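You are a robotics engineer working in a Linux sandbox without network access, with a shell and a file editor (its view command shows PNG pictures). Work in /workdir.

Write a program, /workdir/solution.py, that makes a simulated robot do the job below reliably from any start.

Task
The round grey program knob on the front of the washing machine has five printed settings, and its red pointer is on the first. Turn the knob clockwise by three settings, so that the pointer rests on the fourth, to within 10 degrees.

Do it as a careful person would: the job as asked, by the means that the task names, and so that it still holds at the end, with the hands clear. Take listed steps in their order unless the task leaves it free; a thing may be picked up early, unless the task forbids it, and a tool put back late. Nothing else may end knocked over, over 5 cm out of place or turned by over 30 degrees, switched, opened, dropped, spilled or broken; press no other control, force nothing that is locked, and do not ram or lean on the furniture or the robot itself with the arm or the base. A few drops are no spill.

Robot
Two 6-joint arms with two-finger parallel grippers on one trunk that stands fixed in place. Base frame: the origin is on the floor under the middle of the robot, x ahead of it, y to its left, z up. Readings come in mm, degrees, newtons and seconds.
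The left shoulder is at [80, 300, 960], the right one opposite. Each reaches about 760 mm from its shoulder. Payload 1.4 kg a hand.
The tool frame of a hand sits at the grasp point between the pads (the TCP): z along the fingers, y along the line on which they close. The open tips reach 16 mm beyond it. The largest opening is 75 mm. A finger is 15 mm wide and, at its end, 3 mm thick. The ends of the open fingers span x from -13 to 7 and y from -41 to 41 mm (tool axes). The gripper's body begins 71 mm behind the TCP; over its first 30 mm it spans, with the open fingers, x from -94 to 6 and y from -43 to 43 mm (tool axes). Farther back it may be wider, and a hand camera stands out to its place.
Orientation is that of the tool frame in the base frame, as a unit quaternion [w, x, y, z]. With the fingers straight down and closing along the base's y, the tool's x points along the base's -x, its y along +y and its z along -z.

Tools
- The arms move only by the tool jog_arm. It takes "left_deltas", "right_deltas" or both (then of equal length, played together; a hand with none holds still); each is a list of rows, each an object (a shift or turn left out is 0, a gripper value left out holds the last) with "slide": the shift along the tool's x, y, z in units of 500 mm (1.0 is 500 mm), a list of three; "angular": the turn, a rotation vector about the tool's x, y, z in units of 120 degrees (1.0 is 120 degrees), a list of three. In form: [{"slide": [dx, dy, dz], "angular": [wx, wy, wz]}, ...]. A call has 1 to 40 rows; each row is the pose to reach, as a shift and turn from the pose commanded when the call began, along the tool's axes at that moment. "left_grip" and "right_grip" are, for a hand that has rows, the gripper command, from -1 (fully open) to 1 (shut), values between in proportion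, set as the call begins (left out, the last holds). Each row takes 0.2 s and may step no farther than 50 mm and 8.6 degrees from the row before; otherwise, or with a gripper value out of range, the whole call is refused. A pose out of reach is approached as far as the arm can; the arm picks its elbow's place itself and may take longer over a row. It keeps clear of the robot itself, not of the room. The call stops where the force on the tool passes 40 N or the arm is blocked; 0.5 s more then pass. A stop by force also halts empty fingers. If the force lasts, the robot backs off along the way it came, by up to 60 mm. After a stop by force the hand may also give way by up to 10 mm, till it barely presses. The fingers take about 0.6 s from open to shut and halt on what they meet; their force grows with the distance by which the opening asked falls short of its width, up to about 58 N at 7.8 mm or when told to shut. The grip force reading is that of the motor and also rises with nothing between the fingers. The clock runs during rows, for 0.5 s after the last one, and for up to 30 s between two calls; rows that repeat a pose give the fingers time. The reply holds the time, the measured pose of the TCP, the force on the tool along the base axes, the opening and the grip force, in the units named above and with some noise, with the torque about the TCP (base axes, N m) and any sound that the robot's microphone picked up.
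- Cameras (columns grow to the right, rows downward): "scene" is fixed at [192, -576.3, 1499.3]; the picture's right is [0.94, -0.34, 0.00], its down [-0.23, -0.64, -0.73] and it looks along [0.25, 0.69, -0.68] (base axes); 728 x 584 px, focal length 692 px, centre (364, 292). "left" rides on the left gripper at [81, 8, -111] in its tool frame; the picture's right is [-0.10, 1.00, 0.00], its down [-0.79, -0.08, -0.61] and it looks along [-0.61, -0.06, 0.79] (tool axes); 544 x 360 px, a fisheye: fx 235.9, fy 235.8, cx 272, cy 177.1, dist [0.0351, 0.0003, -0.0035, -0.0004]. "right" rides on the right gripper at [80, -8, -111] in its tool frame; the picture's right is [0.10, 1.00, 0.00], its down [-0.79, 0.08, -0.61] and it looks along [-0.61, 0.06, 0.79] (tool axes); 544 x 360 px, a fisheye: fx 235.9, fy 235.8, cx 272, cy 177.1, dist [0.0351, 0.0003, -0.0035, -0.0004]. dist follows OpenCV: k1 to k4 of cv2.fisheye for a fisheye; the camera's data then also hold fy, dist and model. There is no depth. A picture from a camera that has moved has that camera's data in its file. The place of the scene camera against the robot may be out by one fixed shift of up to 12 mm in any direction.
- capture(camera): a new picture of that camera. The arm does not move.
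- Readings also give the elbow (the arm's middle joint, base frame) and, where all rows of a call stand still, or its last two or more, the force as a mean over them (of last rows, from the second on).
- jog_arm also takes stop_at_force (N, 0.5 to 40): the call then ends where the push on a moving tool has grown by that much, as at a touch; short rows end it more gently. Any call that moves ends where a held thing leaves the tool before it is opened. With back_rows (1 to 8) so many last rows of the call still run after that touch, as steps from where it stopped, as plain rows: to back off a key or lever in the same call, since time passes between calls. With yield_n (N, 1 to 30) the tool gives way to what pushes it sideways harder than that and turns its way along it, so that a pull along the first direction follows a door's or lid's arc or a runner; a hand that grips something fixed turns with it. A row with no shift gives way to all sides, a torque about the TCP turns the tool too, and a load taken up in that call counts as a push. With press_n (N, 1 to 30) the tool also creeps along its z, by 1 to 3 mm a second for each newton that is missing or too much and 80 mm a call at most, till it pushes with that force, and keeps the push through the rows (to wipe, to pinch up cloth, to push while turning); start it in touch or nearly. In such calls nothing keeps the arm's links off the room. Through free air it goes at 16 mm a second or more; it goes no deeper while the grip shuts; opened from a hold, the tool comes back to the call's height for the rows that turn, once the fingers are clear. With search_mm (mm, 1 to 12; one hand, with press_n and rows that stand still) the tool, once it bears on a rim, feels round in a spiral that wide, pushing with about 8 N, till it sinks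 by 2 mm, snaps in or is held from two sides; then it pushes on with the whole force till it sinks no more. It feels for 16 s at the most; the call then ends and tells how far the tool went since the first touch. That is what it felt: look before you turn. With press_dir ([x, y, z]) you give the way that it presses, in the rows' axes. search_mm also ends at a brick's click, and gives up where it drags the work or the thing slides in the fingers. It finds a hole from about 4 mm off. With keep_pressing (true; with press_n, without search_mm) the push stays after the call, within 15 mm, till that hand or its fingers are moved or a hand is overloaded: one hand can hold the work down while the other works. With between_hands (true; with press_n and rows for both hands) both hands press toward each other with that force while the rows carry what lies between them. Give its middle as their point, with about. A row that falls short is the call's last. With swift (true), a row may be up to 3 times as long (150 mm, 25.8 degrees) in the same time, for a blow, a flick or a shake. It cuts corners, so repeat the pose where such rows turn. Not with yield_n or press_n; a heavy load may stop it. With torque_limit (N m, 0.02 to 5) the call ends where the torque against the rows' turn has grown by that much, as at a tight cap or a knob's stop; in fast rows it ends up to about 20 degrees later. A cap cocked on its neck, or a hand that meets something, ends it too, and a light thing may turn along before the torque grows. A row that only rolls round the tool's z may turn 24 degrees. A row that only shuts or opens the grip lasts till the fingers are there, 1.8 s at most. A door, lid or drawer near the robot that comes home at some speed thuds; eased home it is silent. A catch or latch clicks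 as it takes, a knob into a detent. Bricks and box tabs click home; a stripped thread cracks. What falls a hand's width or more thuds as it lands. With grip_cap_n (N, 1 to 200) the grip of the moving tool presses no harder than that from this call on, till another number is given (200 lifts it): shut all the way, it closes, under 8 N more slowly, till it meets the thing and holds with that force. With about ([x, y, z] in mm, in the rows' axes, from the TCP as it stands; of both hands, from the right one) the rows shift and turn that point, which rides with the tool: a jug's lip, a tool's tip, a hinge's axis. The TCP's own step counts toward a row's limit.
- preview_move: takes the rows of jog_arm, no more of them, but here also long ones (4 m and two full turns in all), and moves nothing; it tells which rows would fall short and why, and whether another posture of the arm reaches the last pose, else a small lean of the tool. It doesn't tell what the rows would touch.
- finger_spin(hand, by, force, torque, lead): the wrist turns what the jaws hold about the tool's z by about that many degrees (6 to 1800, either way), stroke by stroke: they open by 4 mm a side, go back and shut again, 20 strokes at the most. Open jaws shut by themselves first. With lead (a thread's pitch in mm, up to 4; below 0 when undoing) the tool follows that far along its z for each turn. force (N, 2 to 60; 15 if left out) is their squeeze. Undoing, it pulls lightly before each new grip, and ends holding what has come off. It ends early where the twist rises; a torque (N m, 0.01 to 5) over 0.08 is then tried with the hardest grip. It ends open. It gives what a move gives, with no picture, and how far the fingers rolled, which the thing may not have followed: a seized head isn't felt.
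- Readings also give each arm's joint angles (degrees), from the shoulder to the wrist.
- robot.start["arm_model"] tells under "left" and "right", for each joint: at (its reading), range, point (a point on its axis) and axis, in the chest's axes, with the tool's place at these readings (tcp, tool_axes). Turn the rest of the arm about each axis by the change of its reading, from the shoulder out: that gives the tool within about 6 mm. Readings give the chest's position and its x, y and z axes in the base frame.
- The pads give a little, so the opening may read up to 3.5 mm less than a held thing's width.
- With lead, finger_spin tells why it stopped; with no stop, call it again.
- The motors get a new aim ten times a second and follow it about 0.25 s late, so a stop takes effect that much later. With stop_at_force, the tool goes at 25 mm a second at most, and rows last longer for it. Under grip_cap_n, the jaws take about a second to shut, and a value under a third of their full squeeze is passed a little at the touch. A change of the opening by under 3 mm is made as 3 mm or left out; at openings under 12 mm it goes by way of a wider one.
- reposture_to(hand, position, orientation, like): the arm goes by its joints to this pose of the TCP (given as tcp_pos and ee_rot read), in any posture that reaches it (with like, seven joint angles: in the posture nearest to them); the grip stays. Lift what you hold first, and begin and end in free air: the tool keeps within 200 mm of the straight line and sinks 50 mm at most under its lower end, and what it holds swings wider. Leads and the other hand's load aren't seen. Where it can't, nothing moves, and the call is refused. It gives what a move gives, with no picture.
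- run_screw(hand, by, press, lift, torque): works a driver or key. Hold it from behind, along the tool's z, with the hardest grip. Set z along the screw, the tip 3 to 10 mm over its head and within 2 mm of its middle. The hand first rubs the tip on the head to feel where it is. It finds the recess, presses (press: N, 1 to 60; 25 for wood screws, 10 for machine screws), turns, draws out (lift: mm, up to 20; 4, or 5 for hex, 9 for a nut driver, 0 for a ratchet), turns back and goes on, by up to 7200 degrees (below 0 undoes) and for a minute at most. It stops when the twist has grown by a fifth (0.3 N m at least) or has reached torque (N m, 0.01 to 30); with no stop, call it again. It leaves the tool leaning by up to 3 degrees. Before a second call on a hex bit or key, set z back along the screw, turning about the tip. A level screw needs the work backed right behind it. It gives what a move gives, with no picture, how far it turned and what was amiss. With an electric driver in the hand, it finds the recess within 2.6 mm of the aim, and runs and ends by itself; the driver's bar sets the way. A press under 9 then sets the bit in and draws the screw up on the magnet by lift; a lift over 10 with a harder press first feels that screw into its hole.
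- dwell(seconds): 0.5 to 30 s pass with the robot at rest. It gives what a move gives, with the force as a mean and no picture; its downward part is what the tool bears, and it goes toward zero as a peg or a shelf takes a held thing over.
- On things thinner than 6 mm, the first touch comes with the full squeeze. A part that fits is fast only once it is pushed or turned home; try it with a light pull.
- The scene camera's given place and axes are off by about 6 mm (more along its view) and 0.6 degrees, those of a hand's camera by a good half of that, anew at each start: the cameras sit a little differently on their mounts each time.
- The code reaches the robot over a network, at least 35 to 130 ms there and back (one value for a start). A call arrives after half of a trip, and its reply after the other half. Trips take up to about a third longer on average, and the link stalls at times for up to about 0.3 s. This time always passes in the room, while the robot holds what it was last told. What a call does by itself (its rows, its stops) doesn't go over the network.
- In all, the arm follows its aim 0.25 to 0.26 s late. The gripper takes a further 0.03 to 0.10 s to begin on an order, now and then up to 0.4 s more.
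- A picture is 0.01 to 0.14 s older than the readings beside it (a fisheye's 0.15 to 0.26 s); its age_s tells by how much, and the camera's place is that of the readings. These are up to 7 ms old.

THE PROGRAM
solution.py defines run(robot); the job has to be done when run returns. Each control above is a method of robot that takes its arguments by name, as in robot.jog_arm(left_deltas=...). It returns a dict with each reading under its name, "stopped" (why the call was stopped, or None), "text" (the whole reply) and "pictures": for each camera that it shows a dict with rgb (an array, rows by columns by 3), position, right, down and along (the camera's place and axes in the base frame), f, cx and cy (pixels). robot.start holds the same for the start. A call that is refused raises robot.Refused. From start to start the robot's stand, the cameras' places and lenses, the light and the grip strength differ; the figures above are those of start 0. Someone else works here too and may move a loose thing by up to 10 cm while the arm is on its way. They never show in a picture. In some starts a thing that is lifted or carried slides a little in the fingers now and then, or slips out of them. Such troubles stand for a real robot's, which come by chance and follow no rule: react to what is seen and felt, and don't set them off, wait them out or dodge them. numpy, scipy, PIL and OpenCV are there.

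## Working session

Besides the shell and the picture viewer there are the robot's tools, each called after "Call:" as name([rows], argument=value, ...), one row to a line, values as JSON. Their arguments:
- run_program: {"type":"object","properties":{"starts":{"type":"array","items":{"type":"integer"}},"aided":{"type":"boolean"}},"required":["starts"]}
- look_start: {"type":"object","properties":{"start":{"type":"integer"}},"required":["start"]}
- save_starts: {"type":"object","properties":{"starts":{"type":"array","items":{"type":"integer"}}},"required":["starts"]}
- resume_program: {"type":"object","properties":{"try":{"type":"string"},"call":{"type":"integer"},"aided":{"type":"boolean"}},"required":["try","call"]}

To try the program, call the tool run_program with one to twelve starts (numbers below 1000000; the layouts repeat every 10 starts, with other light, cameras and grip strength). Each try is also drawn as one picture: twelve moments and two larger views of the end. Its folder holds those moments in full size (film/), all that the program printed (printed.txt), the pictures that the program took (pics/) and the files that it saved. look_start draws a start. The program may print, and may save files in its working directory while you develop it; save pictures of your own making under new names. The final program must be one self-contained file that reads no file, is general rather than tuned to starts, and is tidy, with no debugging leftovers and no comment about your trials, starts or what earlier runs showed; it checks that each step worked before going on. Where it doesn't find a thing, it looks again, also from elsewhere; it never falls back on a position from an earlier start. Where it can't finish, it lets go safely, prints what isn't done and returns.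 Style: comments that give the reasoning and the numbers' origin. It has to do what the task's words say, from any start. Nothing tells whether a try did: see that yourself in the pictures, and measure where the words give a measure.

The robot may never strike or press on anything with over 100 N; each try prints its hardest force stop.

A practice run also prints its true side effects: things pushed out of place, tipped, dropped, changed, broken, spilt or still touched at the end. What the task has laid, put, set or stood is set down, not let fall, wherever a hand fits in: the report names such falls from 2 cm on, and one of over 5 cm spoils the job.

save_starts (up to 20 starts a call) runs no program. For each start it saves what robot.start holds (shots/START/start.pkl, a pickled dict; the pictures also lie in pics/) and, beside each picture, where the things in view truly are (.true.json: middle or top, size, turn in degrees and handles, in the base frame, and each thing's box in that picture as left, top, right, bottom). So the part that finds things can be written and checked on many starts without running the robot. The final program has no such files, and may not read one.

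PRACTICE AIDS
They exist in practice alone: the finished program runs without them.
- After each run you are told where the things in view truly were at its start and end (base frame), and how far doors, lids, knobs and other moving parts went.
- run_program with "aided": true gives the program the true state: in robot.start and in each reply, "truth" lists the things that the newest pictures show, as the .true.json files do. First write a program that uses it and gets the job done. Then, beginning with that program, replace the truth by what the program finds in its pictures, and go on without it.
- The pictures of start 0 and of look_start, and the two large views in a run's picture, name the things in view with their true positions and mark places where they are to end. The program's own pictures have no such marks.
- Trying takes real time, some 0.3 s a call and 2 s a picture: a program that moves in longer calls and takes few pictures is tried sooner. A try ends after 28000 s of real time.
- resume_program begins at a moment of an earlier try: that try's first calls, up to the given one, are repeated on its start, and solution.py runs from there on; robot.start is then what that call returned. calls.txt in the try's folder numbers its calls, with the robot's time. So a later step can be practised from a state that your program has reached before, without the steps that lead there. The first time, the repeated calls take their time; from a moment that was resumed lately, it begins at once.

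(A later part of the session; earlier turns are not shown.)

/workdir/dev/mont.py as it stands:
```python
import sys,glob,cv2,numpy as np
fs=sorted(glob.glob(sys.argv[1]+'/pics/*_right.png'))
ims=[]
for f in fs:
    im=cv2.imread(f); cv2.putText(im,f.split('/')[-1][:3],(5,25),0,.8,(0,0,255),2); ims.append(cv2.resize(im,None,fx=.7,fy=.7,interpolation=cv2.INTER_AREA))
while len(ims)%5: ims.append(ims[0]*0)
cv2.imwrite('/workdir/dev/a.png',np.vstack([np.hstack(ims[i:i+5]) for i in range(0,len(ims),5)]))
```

Call:
run_program(starts=[17,23,26,35,37,19,5004,71238,340562,812349])

```text
start 17: the program ran to its end; ended at 77 s after 57 calls; force stops 0; side effects: none; picture: runs/011_start17/film.png
truly, at the start (base frame, mm): wash program dial middle [671.0, 95.0, 911.0], turned to -0.0 degrees (shut 0.0, open 200.0); detergent drawer middle [472.0, 228.0, 894.0], slid to 125.0 (shut 0.0, open 170.0); lower linen cupboard right door middle [310.0, 666.0, 857.0], turned to 0.0 degrees (shut 0.0, open 88.0)
truly, at the end (base frame, mm): wash program dial middle [671.0, 95.0, 911.0], turned to 149.4 degrees (shut 0.0, open 200.0); detergent drawer middle [472.0, 228.0, 894.0], slid to 125.0 (shut 0.0, open 170.0); washer power button middle [782.0, -20.0, 881.0], slid to -0.0 (shut 0.0, open 4.0); lower linen cupboard right door middle [310.0, 666.0, 857.0], turned to 0.0 degrees (shut 0.0, open 88.0); washer start button middle [828.0, -66.0, 881.0], slid to -0.0 (shut 0.0, open 4.0); fabric rinse bottle middle [859.0, 110.0, 1069.0], turned -3.0 degrees; fabric rinse bottle cap middle [859.0, 110.0, 1146.0], turned -3.0 degrees; laundry detergent jug middle [821.0, 247.0, 1114.0], turned -3.0 degrees; laundry detergent jug cap middle [813.0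, 247.0, 1239.0], turned -3.0 degrees; stain spray middle [933.0, 184.0, 1083.0], turned -65.0 degrees; stain spray trigger middle [920.0, 213.0, 1150.0], turned to -0.0 degrees (shut 0.0, open 20.0)
truly, parts that move: wash program dial turns from 0 (shut) to 200 (open) degrees: -0 at the start, -0 to 149.4 on the way, 149.4 at the end; detergent drawer slides from 0 (shut) to 170 (open) mm: 125 at the start, 125 to 125 on the way, 125 at the end; lower linen cupboard right door turns from 0 (shut) to 88 (open) degrees: 0 at the start, 0 to 0 on the way, 0 at the end; washer power button slides from 0 (shut) to 4 (open) mm: -0 at the start, -0 to -0 on the way, -0 at the end; washer start button slides from 0 (shut) to 4 (open) mm: -0 at the start, -0 to -0 on the way, -0 at the end; stain spray trigger turns from 0 (shut) to 20 (open) degrees: -0 at the start, -0 to -0 on the way, -0 at the end; washer door turns from 0 (shut) to 125 (open) degrees: 4.5 at the start, 4.5 to 4.5 on the way, 4.5 at the end
Found the knob at [670.  81. 916.], its settings 49.1 degrees apart.
The pointer has 101.7 degrees to go.
The pointer has 50.6 degrees to go.
The pointer has 0.3 degrees to go.
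Done: the pointer rests on the fourth setting, and the hand is clear.

start 23: the program ran to its end; ended at 79 s after 57 calls; force stops 0; side effects: none; picture: runs/011_start23/film.png
truly, at the start (base frame, mm): wash program dial middle [600.0, 95.0, 911.0], turned to -0.0 degrees (shut 0.0, open 200.0); detergent drawer middle [401.0, 228.0, 894.0], slid to 125.0 (shut 0.0, open 170.0); laundry detergent jug middle [750.0, 247.0, 1114.0], turned -3.0 degrees; spot gel bottle middle [757.0, 375.0, 1110.0], turned -5.0 degrees; laundry detergent jug cap middle [742.0, 247.0, 1239.0], turned -3.0 degrees; fabric rinse bottle middle [788.0, 110.0, 1069.0], turned -3.0 degrees; fabric rinse bottle cap middle [788.0, 110.0, 1146.0], turned -3.0 degrees; scent bead bottle middle [859.0, 364.0, 1105.0], turned -5.0 degrees; stain spray trigger middle [849.0, 213.0, 1150.0], turned to -0.0 degrees (shut 0.0, open 20.0); stain spray middle [862.0, 184.0, 1083.0], turned -65.0 degrees; washer power button middle [711.0, -20.0, 881.0], slid to -0.0 (shut 0.0, open 4.0); washer start button middle [757.0, -66.0, 881.0], slid to -0.0 (shut 0.0, open 4.0)
truly, at the end (base frame, mm): wash program dial middle [600.0, 95.0, 911.0], turned to 150.1 degrees (shut 0.0, open 200.0); detergent drawer middle [401.0, 228.0, 894.0], slid to 125.0 (shut 0.0, open 170.0); washer power button middle [711.0, -20.0, 881.0], slid to -0.0 (shut 0.0, open 4.0); laundry detergent jug middle [750.0, 247.0, 1114.0], turned -3.0 degrees; spot gel bottle middle [757.0, 375.0, 1110.0], turned -5.0 degrees; washer start button middle [757.0, -66.0, 881.0], slid to -0.0 (shut 0.0, open 4.0); fabric rinse bottle middle [788.0, 110.0, 1069.0], turned -3.0 degrees; laundry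 detergent jug cap middle [742.0, 247.0, 1239.0], turned -3.0 degrees; fabric rinse bottle cap middle [788.0, 110.0, 1146.0], turned -3.0 degrees; scent bead bottle middle [859.0, 364.0, 1105.0], turned -5.0 degrees; stain spray trigger middle [849.0, 213.0, 1150.0], turned to -0.0 degrees (shut 0.0, open 20.0); stain spray middle [862.0, 184.0, 1083.0], turned -65.0 degrees
truly, parts that move: wash program dial turns from 0 (shut) to 200 (open) degrees: -0 at the start, -0 to 150.1 on the way, 150.1 at the end; detergent drawer slides from 0 (shut) to 170 (open) mm: 125 at the start, 125 to 125 on the way, 125 at the end; stain spray trigger turns from 0 (shut) to 20 (open) degrees: -0 at the start, -0 to -0 on the way, -0 at the end; washer power button slides from 0 (shut) to 4 (open) mm: -0 at the start, -0 to -0 on the way, -0 at the end; washer start button slides from 0 (shut) to 4 (open) mm: -0 at the start, -0 to -0 on the way, -0 at the end; washer door turns from 0 (shut) to 125 (open) degrees: 4.5 at the start, 4.5 to 4.5 on the way, 4.5 at the end
Found the knob at [601.  82. 917.], its settings 49.0 degrees apart.
The pointer has 101.0 degrees to go.
The pointer has 51.7 degrees to go.
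The pointer has -0.2 degrees to go.
Done: the pointer rests on the fourth setting, and the hand is clear.

start 26: the program ran to its end; ended at 75 s after 56 calls; force stops 0; side effects: none; picture: runs/011_start26/film.png
truly, at the start (base frame, mm): wash program dial middle [600.0, 95.0, 911.0], turned to -0.0 degrees (shut 0.0, open 200.0); detergent drawer middle [401.0, 228.0, 894.0], slid to 125.0 (shut 0.0, open 170.0); laundry detergent jug middle [750.0, 247.0, 1114.0], turned -3.0 degrees; spot gel bottle middle [757.0, 375.0, 1110.0], turned -5.0 degrees; laundry detergent jug cap middle [742.0, 247.0, 1239.0], turned -3.0 degrees; fabric rinse bottle middle [788.0, 110.0, 1069.0], turned -3.0 degrees; fabric rinse bottle cap middle [788.0, 110.0, 1146.0], turned -3.0 degrees; scent bead bottle middle [859.0, 364.0, 1105.0], turned -5.0 degrees; stain spray middle [862.0, 184.0, 1083.0], turned -65.0 degrees; washer power button middle [711.0, -20.0, 881.0], slid to -0.0 (shut 0.0, open 4.0); washer start button middle [757.0, -66.0, 881.0], slid to -0.0 (shut 0.0, open 4.0)
truly, at the end (base frame, mm): wash program dial middle [600.0, 95.0, 911.0], turned to 149.6 degrees (shut 0.0, open 200.0); detergent drawer middle [401.0, 228.0, 894.0], slid to 125.0 (shut 0.0, open 170.0); laundry detergent jug middle [750.0, 247.0, 1114.0], turned -3.0 degrees; washer power button middle [711.0, -20.0, 881.0], slid to -0.0 (shut 0.0, open 4.0); spot gel bottle middle [757.0, 375.0, 1110.0], turned -5.0 degrees; washer start button middle [757.0, -66.0, 881.0], slid to -0.0 (shut 0.0, open 4.0); fabric rinse bottle middle [788.0, 110.0, 1069.0], turned -3.0 degrees; laundry detergent jug cap middle [742.0, 247.0, 1239.0], turned -3.0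 degrees; fabric rinse bottle cap middle [788.0, 110.0, 1146.0], turned -3.0 degrees; scent bead bottle middle [859.0, 364.0, 1105.0], turned -5.0 degrees; stain spray trigger middle [849.0, 213.0, 1150.0], turned to -0.0 degrees (shut 0.0, open 20.0); stain spray middle [862.0, 184.0, 1083.0], turned -65.0 degrees
truly, parts that move: wash program dial turns from 0 (shut) to 200 (open) degrees: -0 at the start, -0 to 149.6 on the way, 149.6 at the end; detergent drawer slides from 0 (shut) to 170 (open) mm: 125 at the start, 125 to 125 on the way, 125 at the end; washer power button slides from 0 (shut) to 4 (open) mm: -0 at the start, -0 to -0 on the way, -0 at the end; washer start button slides from 0 (shut) to 4 (open) mm: -0 at the start, -0 to -0 on the way, -0 at the end; stain spray trigger turns from 0 (shut) to 20 (open) degrees: -0 at the start, -0 to -0 on the way, -0 at the end; washer door turns from 0 (shut) to 125 (open) degrees: 4.5 at the start, 4.5 to 4.5 on the way, 4.5 at the end
Found the knob at [594.  98. 922.], its settings 49.4 degrees apart.
The pointer has 103.1 degrees to go.
The pointer has 50.5 degrees to go.
The pointer has -0.1 degrees to go.
Done: the pointer rests on the fourth setting, and the hand is clear.

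start 35: the program ran to its end; ended at 75 s after 56 calls; force stops 0; side effects: none; picture: runs/011_start35/film.png
truly, at the start (base frame, mm): wash program dial middle [635.0, 60.0, 911.0], turned to -0.0 degrees (shut 0.0, open 200.0); detergent drawer middle [437.0, 192.0, 894.0], slid to 125.0 (shut 0.0, open 170.0); lower linen cupboard right door middle [274.0, 630.0, 857.0], turned to 0.0 degrees (shut 0.0, open 88.0); washer power button middle [747.0, -55.0, 881.0], slid to -0.0 (shut 0.0, open 4.0); washer start button middle [793.0, -101.0, 881.0], slid to -0.0 (shut 0.0, open 4.0)
truly, at the end (base frame, mm): wash program dial middle [635.0, 60.0, 911.0], turned to 150.3 degrees (shut 0.0, open 200.0); detergent drawer middle [437.0, 192.0, 894.0], slid to 125.0 (shut 0.0, open 170.0); lower linen cupboard right door middle [274.0, 630.0, 857.0], turned to 0.0 degrees (shut 0.0, open 88.0); washer power button middle [747.0, -55.0, 881.0], slid to -0.0 (shut 0.0, open 4.0); washer start button middle [793.0, -101.0, 881.0], slid to -0.0 (shut 0.0, open 4.0); fabric rinse bottle middle [824.0, 74.0, 1069.0], turned -3.0 degrees; fabric rinse bottle cap middle [824.0, 74.0, 1146.0], turned -3.0 degrees; laundry detergent jug middle [786.0, 212.0, 1114.0], turned -3.0 degrees; laundry detergent jug cap middle [778.0, 212.0, 1239.0], turned -3.0 degrees; stain spray middle [898.0, 149.0, 1083.0], turned -65.0 degrees; stain spray trigger middle [885.0, 177.0, 1150.0], turned to -0.0 degrees (shut 0.0, open 20.0)
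truly, parts that move: wash program dial turns from 0 (shut) to 200 (open) degrees: -0 at the start, -0 to 150.3 on the way, 150.3 at the end; detergent drawer slides from 0 (shut) to 170 (open) mm: 125 at the start, 125 to 125 on the way, 125 at the end; lower linen cupboard right door turns from 0 (shut) to 88 (open) degrees: 0 at the start, 0 to 0 on the way, 0 at the end; washer power button slides from 0 (shut) to 4 (open) mm: -0 at the start, -0 to -0 on the way, -0 at the end; washer start button slides from 0 (shut) to 4 (open) mm: -0 at the start, -0 to -0 on the way, -0 at the end; stain spray trigger turns from 0 (shut) to 20 (open) degrees: -0 at the start, -0 to -0 on the way, -0 at the end; washer door turns from 0 (shut) to 125 (open) degrees: 4.5 at the start, 4.5 to 4.5 on the way, 4.5 at the end
Found the knob at [634.  48. 914.], its settings 49.2 degrees apart.
The pointer has 100.8 degrees to go.
The pointer has 53.0 degrees to go.
The pointer has -0.4 degrees to go.
Done: the pointer rests on the fourth setting, and the hand is clear.

start 37: the program ran to its end; ended at 82 s after 58 calls; force stops 0; side effects: none; picture: runs/011_start37/film.png
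truly, at the start (base frame, mm): wash program dial middle [671.0, 95.0, 911.0], turned to -0.0 degrees (shut 0.0, open 200.0); detergent drawer middle [472.0, 228.0, 894.0], slid to 125.0 (shut 0.0, open 170.0); lower linen cupboard right door middle [310.0, 666.0, 857.0], turned to 0.0 degrees (shut 0.0, open 88.0)
truly, at the end (base frame, mm): wash program dial middle [671.0, 95.0, 911.0], turned to 150.4 degrees (shut 0.0, open 200.0); detergent drawer middle [472.0, 228.0, 894.0], slid to 125.0 (shut 0.0, open 170.0); washer power button middle [782.0, -20.0, 881.0], slid to -0.0 (shut 0.0, open 4.0); lower linen cupboard right door middle [310.0, 666.0, 857.0], turned to 0.0 degrees (shut 0.0, open 88.0); washer start button middle [828.0, -66.0, 881.0], slid to -0.0 (shut 0.0, open 4.0); fabric rinse bottle middle [859.0, 110.0, 1069.0], turned -3.0 degrees; fabric rinse bottle cap middle [859.0, 110.0, 1146.0], turned -3.0 degrees; laundry detergent jug middle [821.0, 247.0, 1114.0], turned -3.0 degrees; laundry detergent jug cap middle [813.0, 247.0, 1239.0], turned -3.0 degrees; stain spray middle [933.0, 184.0, 1083.0], turned -65.0 degrees; stain spray trigger middle [920.0, 213.0, 1150.0], turned to -0.0 degrees (shut 0.0, open 20.0)
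truly, parts that move: wash program dial turns from 0 (shut) to 200 (open) degrees: -0 at the start, -0 to 150.4 on the way, 150.4 at the end; detergent drawer slides from 0 (shut) to 170 (open) mm: 125 at the start, 125 to 125 on the way, 125 at the end; lower linen cupboard right door turns from 0 (shut) to 88 (open) degrees: 0 at the start, 0 to 0 on the way, 0 at the end; washer power button slides from 0 (shut) to 4 (open) mm: -0 at the start, -0 to -0 on the way, -0 at the end; washer start button slides from 0 (shut) to 4 (open) mm: -0 at the start, -0 to -0 on the way, -0 at the end; stain spray trigger turns from 0 (shut) to 20 (open) degrees: -0 at the start, -0 to -0 on the way, -0 at the end; washer door turns from 0 (shut) to 125 (open) degrees: 4.5 at the start, 4.5 to 4.5 on the way, 4.5 at the end
Found the knob at [668.  83. 916.], its settings 49.5 degrees apart.
The pointer has 100.9 degrees to go.
The pointer has 52.0 degrees to go.
The pointer has -0.5 degrees to go.
Done: the pointer rests on the fourth setting, and the hand is clear.

start 19: the program ran to its end; ended at 80 s after 58 calls; force stops 0; side effects: none; picture: runs/011_start19/film.png
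truly, at the start (base frame, mm): wash program dial middle [600.0, 95.0, 911.0], turned to -0.0 degrees (shut 0.0, open 200.0); detergent drawer middle [401.0, 228.0, 894.0], slid to 125.0 (shut 0.0, open 170.0); laundry detergent jug middle [750.0, 247.0, 1114.0], turned -3.0 degrees; spot gel bottle middle [757.0, 375.0, 1110.0], turned -5.0 degrees; fabric rinse bottle middle [788.0, 110.0, 1069.0], turned -3.0 degrees; fabric rinse bottle cap middle [788.0, 110.0, 1146.0], turned -3.0 degrees; scent bead bottle middle [859.0, 364.0, 1105.0], turned -5.0 degrees; stain spray trigger middle [849.0, 213.0, 1150.0], turned to -0.0 degrees (shut 0.0, open 20.0); washer power button middle [711.0, -20.0, 881.0], slid to -0.0 (shut 0.0, open 4.0); washer start button middle [757.0, -66.0, 881.0], slid to -0.0 (shut 0.0, open 4.0)
truly, at the end (base frame, mm): wash program dial middle [600.0, 95.0, 911.0], turned to 150.4 degrees (shut 0.0, open 200.0); detergent drawer middle [401.0, 228.0, 894.0], slid to 125.0 (shut 0.0, open 170.0); washer power button middle [711.0, -20.0, 881.0], slid to -0.0 (shut 0.0, open 4.0); laundry detergent jug middle [750.0, 247.0, 1114.0], turned -3.0 degrees; spot gel bottle middle [757.0, 375.0, 1110.0], turned -5.0 degrees; washer start button middle [757.0, -66.0, 881.0], slid to -0.0 (shut 0.0, open 4.0); fabric rinse bottle middle [788.0, 110.0, 1069.0], turned -3.0 degrees; laundry detergent jug cap middle [742.0, 247.0, 1239.0], turned -3.0 degrees; fabric rinse bottle cap middle [788.0, 110.0, 1146.0], turned -3.0 degrees; scent bead bottle middle [859.0, 364.0, 1105.0], turned -5.0 degrees; stain spray trigger middle [849.0, 213.0, 1150.0], turned to -0.0 degrees (shut 0.0, open 20.0); stain spray middle [862.0, 184.0, 1083.0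], turned -65.0 degrees
truly, parts that move: wash program dial turns from 0 (shut) to 200 (open) degrees: -0 at the start, -0 to 150.4 on the way, 150.4 at the end; detergent drawer slides from 0 (shut) to 170 (open) mm: 125 at the start, 125 to 125 on the way, 125 at the end; stain spray trigger turns from 0 (shut) to 20 (open) degrees: -0 at the start, -0 to -0 on the way, -0 at the end; washer power button slides from 0 (shut) to 4 (open) mm: -0 at the start, -0 to -0 on the way, -0 at the end; washer start button slides from 0 (shut) to 4 (open) mm: -0 at the start, -0 to -0 on the way, -0 at the end; washer door turns from 0 (shut) to 125 (open) degrees: 4.5 at the start, 4.5 to 4.5 on the way, 4.5 at the end
Found the knob at [598.  75. 911.], its settings 49.5 degrees apart.
The pointer has 100.0 degrees to go.
The pointer has 52.1 degrees to go.
The pointer has 0.0 degrees to go.
Done: the pointer rests on the fourth setting, and the hand is clear.

start 5004: the program ran to its end; ended at 75 s after 57 calls; force stops 0; side effects: none; picture: runs/011_start5004/film.png
truly, at the start (base frame, mm): wash program dial middle [671.0, 95.0, 911.0], turned to -0.0 degrees (shut 0.0, open 200.0); detergent drawer middle [472.0, 228.0, 894.0], slid to 125.0 (shut 0.0, open 170.0); lower linen cupboard right door middle [310.0, 666.0, 857.0], turned to 0.0 degrees (shut 0.0, open 88.0)
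truly, at the end (base frame, mm): wash program dial middle [671.0, 95.0, 911.0], turned to 148.3 degrees (shut 0.0, open 200.0); detergent drawer middle [472.0, 228.0, 894.0], slid to 125.0 (shut 0.0, open 170.0); washer power button middle [782.0, -20.0, 881.0], slid to -0.0 (shut 0.0, open 4.0); lower linen cupboard right door middle [310.0, 666.0, 857.0], turned to 0.0 degrees (shut 0.0, open 88.0); washer start button middle [828.0, -66.0, 881.0], slid to -0.0 (shut 0.0, open 4.0); fabric rinse bottle middle [859.0, 110.0, 1069.0], turned -3.0 degrees; fabric rinse bottle cap middle [859.0, 110.0, 1146.0], turned -3.0 degrees; laundry detergent jug middle [821.0, 247.0, 1114.0], turned -3.0 degrees; laundry detergent jug cap middle [813.0, 247.0, 1239.0], turned -3.0 degrees; stain spray middle [933.0, 184.0, 1083.0], turned -65.0 degrees; stain spray trigger middle [920.0, 213.0, 1150.0], turned to -0.0 degrees (shut 0.0, open 20.0)
truly, parts that move: wash program dial turns from 0 (shut) to 200 (open) degrees: -0 at the start, -0 to 148.3 on the way, 148.3 at the end; detergent drawer slides from 0 (shut) to 170 (open) mm: 125 at the start, 125 to 125 on the way, 125 at the end; lower linen cupboard right door turns from 0 (shut) to 88 (open) degrees: 0 at the start, 0 to 0 on the way, 0 at the end; washer power button slides from 0 (shut) to 4 (open) mm: -0 at the start, -0 to -0 on the way, -0 at the end; washer start button slides from 0 (shut) to 4 (open) mm: -0 at the start, -0 to -0 on the way, -0 at the end; stain spray trigger turns from 0 (shut) to 20 (open) degrees: -0 at the start, -0 to -0 on the way, -0 at the end; washer door turns from 0 (shut) to 125 (open) degrees: 4.5 at the start, 4.5 to 4.5 on the way, 4.5 at the end
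Found the knob at [667.  99. 928.], its settings 49.3 degrees apart.
The pointer has 99.5 degrees to go.
The pointer has 50.9 degrees to go.
The pointer has 1.2 degrees to go.
Done: the pointer rests on the fourth setting, and the hand is clear.

start 71238: the program ran to its end; ended at 83 s after 56 calls; force stops 0; side effects: none; picture: runs/011_start71238/film.png
truly, at the start (base frame, mm): wash program dial middle [635.0, 60.0, 911.0], turned to -0.0 degrees (shut 0.0, open 200.0); detergent drawer middle [437.0, 192.0, 894.0], slid to 125.0 (shut 0.0, open 170.0); lower linen cupboard right door middle [274.0, 630.0, 857.0], turned to 0.0 degrees (shut 0.0, open 88.0); washer power button middle [747.0, -55.0, 881.0], slid to -0.0 (shut 0.0, open 4.0); washer start button middle [793.0, -101.0, 881.0], slid to -0.0 (shut 0.0, open 4.0)
truly, at the end (base frame, mm): wash program dial middle [635.0, 60.0, 911.0], turned to 148.8 degrees (shut 0.0, open 200.0); detergent drawer middle [437.0, 192.0, 894.0], slid to 125.0 (shut 0.0, open 170.0); lower linen cupboard right door middle [274.0, 630.0, 857.0], turned to 0.0 degrees (shut 0.0, open 88.0); washer power button middle [747.0, -55.0, 881.0], slid to -0.0 (shut 0.0, open 4.0); washer start button middle [793.0, -101.0, 881.0], slid to -0.0 (shut 0.0, open 4.0); fabric rinse bottle middle [824.0, 74.0, 1069.0], turned -3.0 degrees; fabric rinse bottle cap middle [824.0, 74.0, 1146.0], turned -3.0 degrees; laundry detergent jug middle [786.0, 212.0, 1114.0], turned -3.0 degrees; laundry detergent jug cap middle [778.0, 212.0, 1239.0], turned -3.0 degrees; stain spray middle [898.0, 149.0, 1083.0], turned -65.0 degrees
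truly, parts that move: wash program dial turns from 0 (shut) to 200 (open) degrees: -0 at the start, -0 to 148.8 on the way, 148.8 at the end; detergent drawer slides from 0 (shut) to 170 (open) mm: 125 at the start, 125 to 125 on the way, 125 at the end; lower linen cupboard right door turns from 0 (shut) to 88 (open) degrees: 0 at the start, 0 to 0 on the way, 0 at the end; washer power button slides from 0 (shut) to 4 (open) mm: -0 at the start, -0 to -0 on the way, -0 at the end; washer start button slides from 0 (shut) to 4 (open) mm: -0 at the start, -0 to -0 on the way, -0 at the end; stain spray trigger turns from 0 (shut) to 20 (open) degrees: -0 at the start, -0 to -0 on the way, -0 at the end; washer door turns from 0 (shut) to 125 (open) degrees: 4.5 at the start, 4.5 to 4.5 on the way, 4.5 at the end
Found the knob at [633.  57. 921.], its settings 49.3 degrees apart.
The pointer has 100.9 degrees to go.
The pointer has 51.0 degrees to go.
The pointer has 0.7 degrees to go.
Done: the pointer rests on the fourth setting, and the hand is clear.

start 340562: the program ran to its end; ended at 89 s after 67 calls; force stops 0; side effects: none; picture: runs/011_start340562/film.png
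truly, at the start (base frame, mm): wash program dial middle [635.0, 60.0, 911.0], turned to -0.0 degrees (shut 0.0, open 200.0); detergent drawer middle [437.0, 192.0, 894.0], slid to 125.0 (shut 0.0, open 170.0); lower linen cupboard right door middle [274.0, 630.0, 857.0], turned to 0.0 degrees (shut 0.0, open 88.0); washer power button middle [747.0, -55.0, 881.0], slid to -0.0 (shut 0.0, open 4.0); washer start button middle [793.0, -101.0, 881.0], slid to -0.0 (shut 0.0, open 4.0)
truly, at the end (base frame, mm): wash program dial middle [635.0, 60.0, 911.0], turned to 148.9 degrees (shut 0.0, open 200.0); detergent drawer middle [437.0, 192.0, 894.0], slid to 125.0 (shut 0.0, open 170.0); lower linen cupboard right door middle [274.0, 630.0, 857.0], turned to 0.0 degrees (shut 0.0, open 88.0); washer power button middle [747.0, -55.0, 881.0], slid to -0.0 (shut 0.0, open 4.0); washer start button middle [793.0, -101.0, 881.0], slid to -0.0 (shut 0.0, open 4.0); fabric rinse bottle middle [824.0, 74.0, 1069.0], turned -3.0 degrees; fabric rinse bottle cap middle [824.0, 74.0, 1146.0], turned -3.0 degrees; laundry detergent jug middle [786.0, 212.0, 1114.0], turned -3.0 degrees; laundry detergent jug cap middle [778.0, 212.0, 1239.0], turned -3.0 degrees; stain spray middle [898.0, 149.0, 1083.0], turned -65.0 degrees; stain spray trigger middle [885.0, 177.0, 1150.0], turned to -0.0 degrees (shut 0.0, open 20.0)
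truly, parts that move: wash program dial turns from 0 (shut) to 200 (open) degrees: -0 at the start, -0 to 148.9 on the way, 148.9 at the end; detergent drawer slides from 0 (shut) to 170 (open) mm: 125 at the start, 125 to 125 on the way, 125 at the end; lower linen cupboard right door turns from 0 (shut) to 88 (open) degrees: 0 at the start, 0 to 0 on the way, 0 at the end; washer power button slides from 0 (shut) to 4 (open) mm: -0 at the start, -0 to -0 on the way, -0 at the end; washer start button slides from 0 (shut) to 4 (open) mm: -0 at the start, -0 to -0 on the way, -0 at the end; stain spray trigger turns from 0 (shut) to 20 (open) degrees: -0 at the start, -0 to -0 on the way, -0 at the end; washer door turns from 0 (shut) to 125 (open) degrees: 4.5 at the start, 4.5 to 4.5 on the way, 4.5 at the end
Found the knob at [624.  62. 925.], its settings 49.2 degrees apart.
Looking again, since the hand doesn't get in line with the knob.
The pointer has 148.7 degrees to go.
The pointer has 100.3 degrees to go.
The pointer has 50.8 degrees to go.
The pointer has 0.8 degrees to go.
Done: the pointer rests on the fourth setting, and the hand is clear.

start 812349: the program ran to its end; ended at 77 s after 58 calls; force stops 0; side effects: none; picture: runs/011_start812349/film.png
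truly, at the start (base frame, mm): wash program dial middle [600.0, 95.0, 911.0], turned to -0.0 degrees (shut 0.0, open 200.0); detergent drawer middle [401.0, 228.0, 894.0], slid to 125.0 (shut 0.0, open 170.0); laundry detergent jug middle [750.0, 247.0, 1114.0], turned -3.0 degrees; spot gel bottle middle [757.0, 375.0, 1110.0], turned -5.0 degrees; fabric rinse bottle middle [788.0, 110.0, 1069.0], turned -3.0 degrees; fabric rinse bottle cap middle [788.0, 110.0, 1146.0], turned -3.0 degrees; scent bead bottle middle [859.0, 364.0, 1105.0], turned -5.0 degrees; stain spray trigger middle [849.0, 213.0, 1150.0], turned to -0.0 degrees (shut 0.0, open 20.0); washer power button middle [711.0, -20.0, 881.0], slid to -0.0 (shut 0.0, open 4.0); washer start button middle [757.0, -66.0, 881.0], slid to -0.0 (shut 0.0, open 4.0)
truly, at the end (base frame, mm): wash program dial middle [600.0, 95.0, 911.0], turned to 149.9 degrees (shut 0.0, open 200.0); detergent drawer middle [401.0, 228.0, 894.0], slid to 125.0 (shut 0.0, open 170.0); laundry detergent jug middle [750.0, 247.0, 1114.0], turned -3.0 degrees; washer power button middle [711.0, -20.0, 881.0], slid to -0.0 (shut 0.0, open 4.0); spot gel bottle middle [757.0, 375.0, 1110.0], turned -5.0 degrees; washer start button middle [757.0, -66.0, 881.0], slid to -0.0 (shut 0.0, open 4.0); fabric rinse bottle middle [788.0, 110.0, 1069.0], turned -3.0 degrees; laundry detergent jug cap middle [742.0, 247.0, 1239.0], turned -3.0 degrees; fabric rinse bottle cap middle [788.0, 110.0, 1146.0], turned -3.0 degrees; scent bead bottle middle [859.0, 364.0, 1105.0], turned -5.0 degrees; stain spray trigger middle [849.0, 213.0, 1150.0], turned to -0.0 degrees (shut 0.0, open 20.0); stain spray middle [862.0, 184.0, 1083.0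], turned -65.0 degrees
truly, parts that move: wash program dial turns from 0 (shut) to 200 (open) degrees: -0 at the start, -0 to 149.9 on the way, 149.9 at the end; detergent drawer slides from 0 (shut) to 170 (open) mm: 125 at the start, 125 to 125 on the way, 125 at the end; stain spray trigger turns from 0 (shut) to 20 (open) degrees: -0 at the start, -0 to -0 on the way, -0 at the end; washer power button slides from 0 (shut) to 4 (open) mm: -0 at the start, -0 to -0 on the way, -0 at the end; washer start button slides from 0 (shut) to 4 (open) mm: -0 at the start, -0 to -0 on the way, -0 at the end; washer door turns from 0 (shut) to 125 (open) degrees: 4.5 at the start, 4.5 to 4.5 on the way, 4.5 at the end
Found the knob at [597.  78. 911.], its settings 48.8 degrees apart.
The pointer has 100.7 degrees to go.
The pointer has 52.5 degrees to go.
The pointer has 0.5 degrees to go.
Done: the pointer rests on the fourth setting, and the hand is clear.
```

```bash
cd /workdir; diff solution.py runs/011_start340562/solution.py && echo "solution.py is the tested version"; sed -n 13,30p runs/011_start340562/calls.txt | tr '\n' ';'; echo; grep -n -i -E "open\(|pickle|truth|start [0-9]|trial" solution.py; python3 dev/mont.py runs/011_start340562; python3 -c "
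import cv2; im=cv2.imread('dev/a.png'); cv2.imwrite('dev/b.png',cv2.resize(im[252:756],None,fx=.8,fy=.8,interpolation=cv2.INTER_AREA))"
```

```text
solution.py is the tested version
13 16.9 s jog_arm;14 17.0 s capture;15 19.7 s jog_arm;16 20.7 s jog_arm;17 20.8 s capture;18 22.3 s jog_arm;19 23.2 s jog_arm;20 23.3 s capture;21 25.5 s jog_arm;22 26.5 s jog_arm;23 28.3 s jog_arm;24 30.2 s jog_arm;25 30.3 s capture;26 32.6 s jog_arm;27 33.5 s jog_arm;28 33.6 s capture;29 35.0 s jog_arm;30 35.0 s capture;
```

View /workdir/dev/b.png

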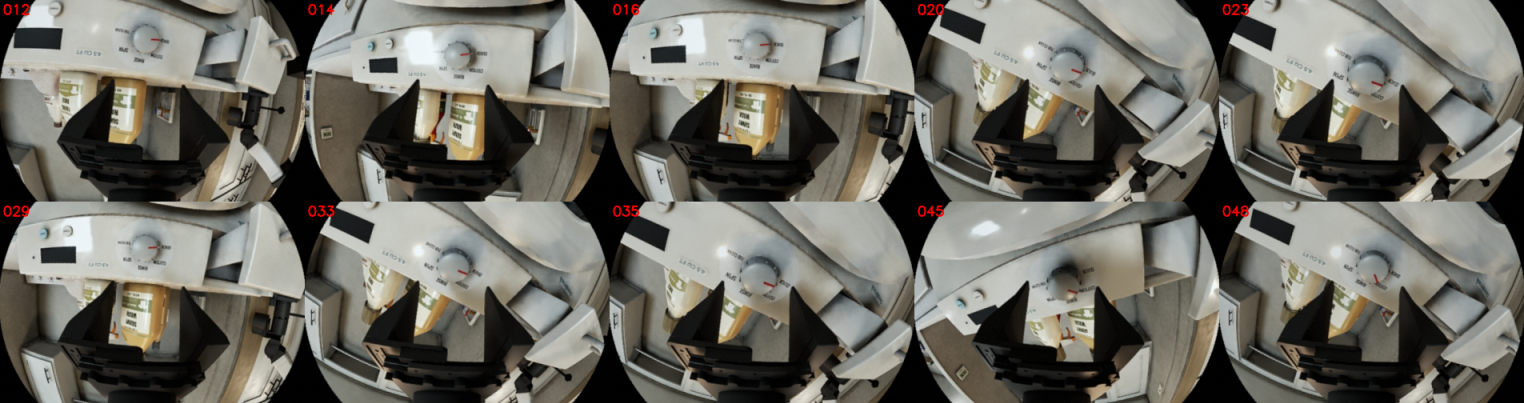

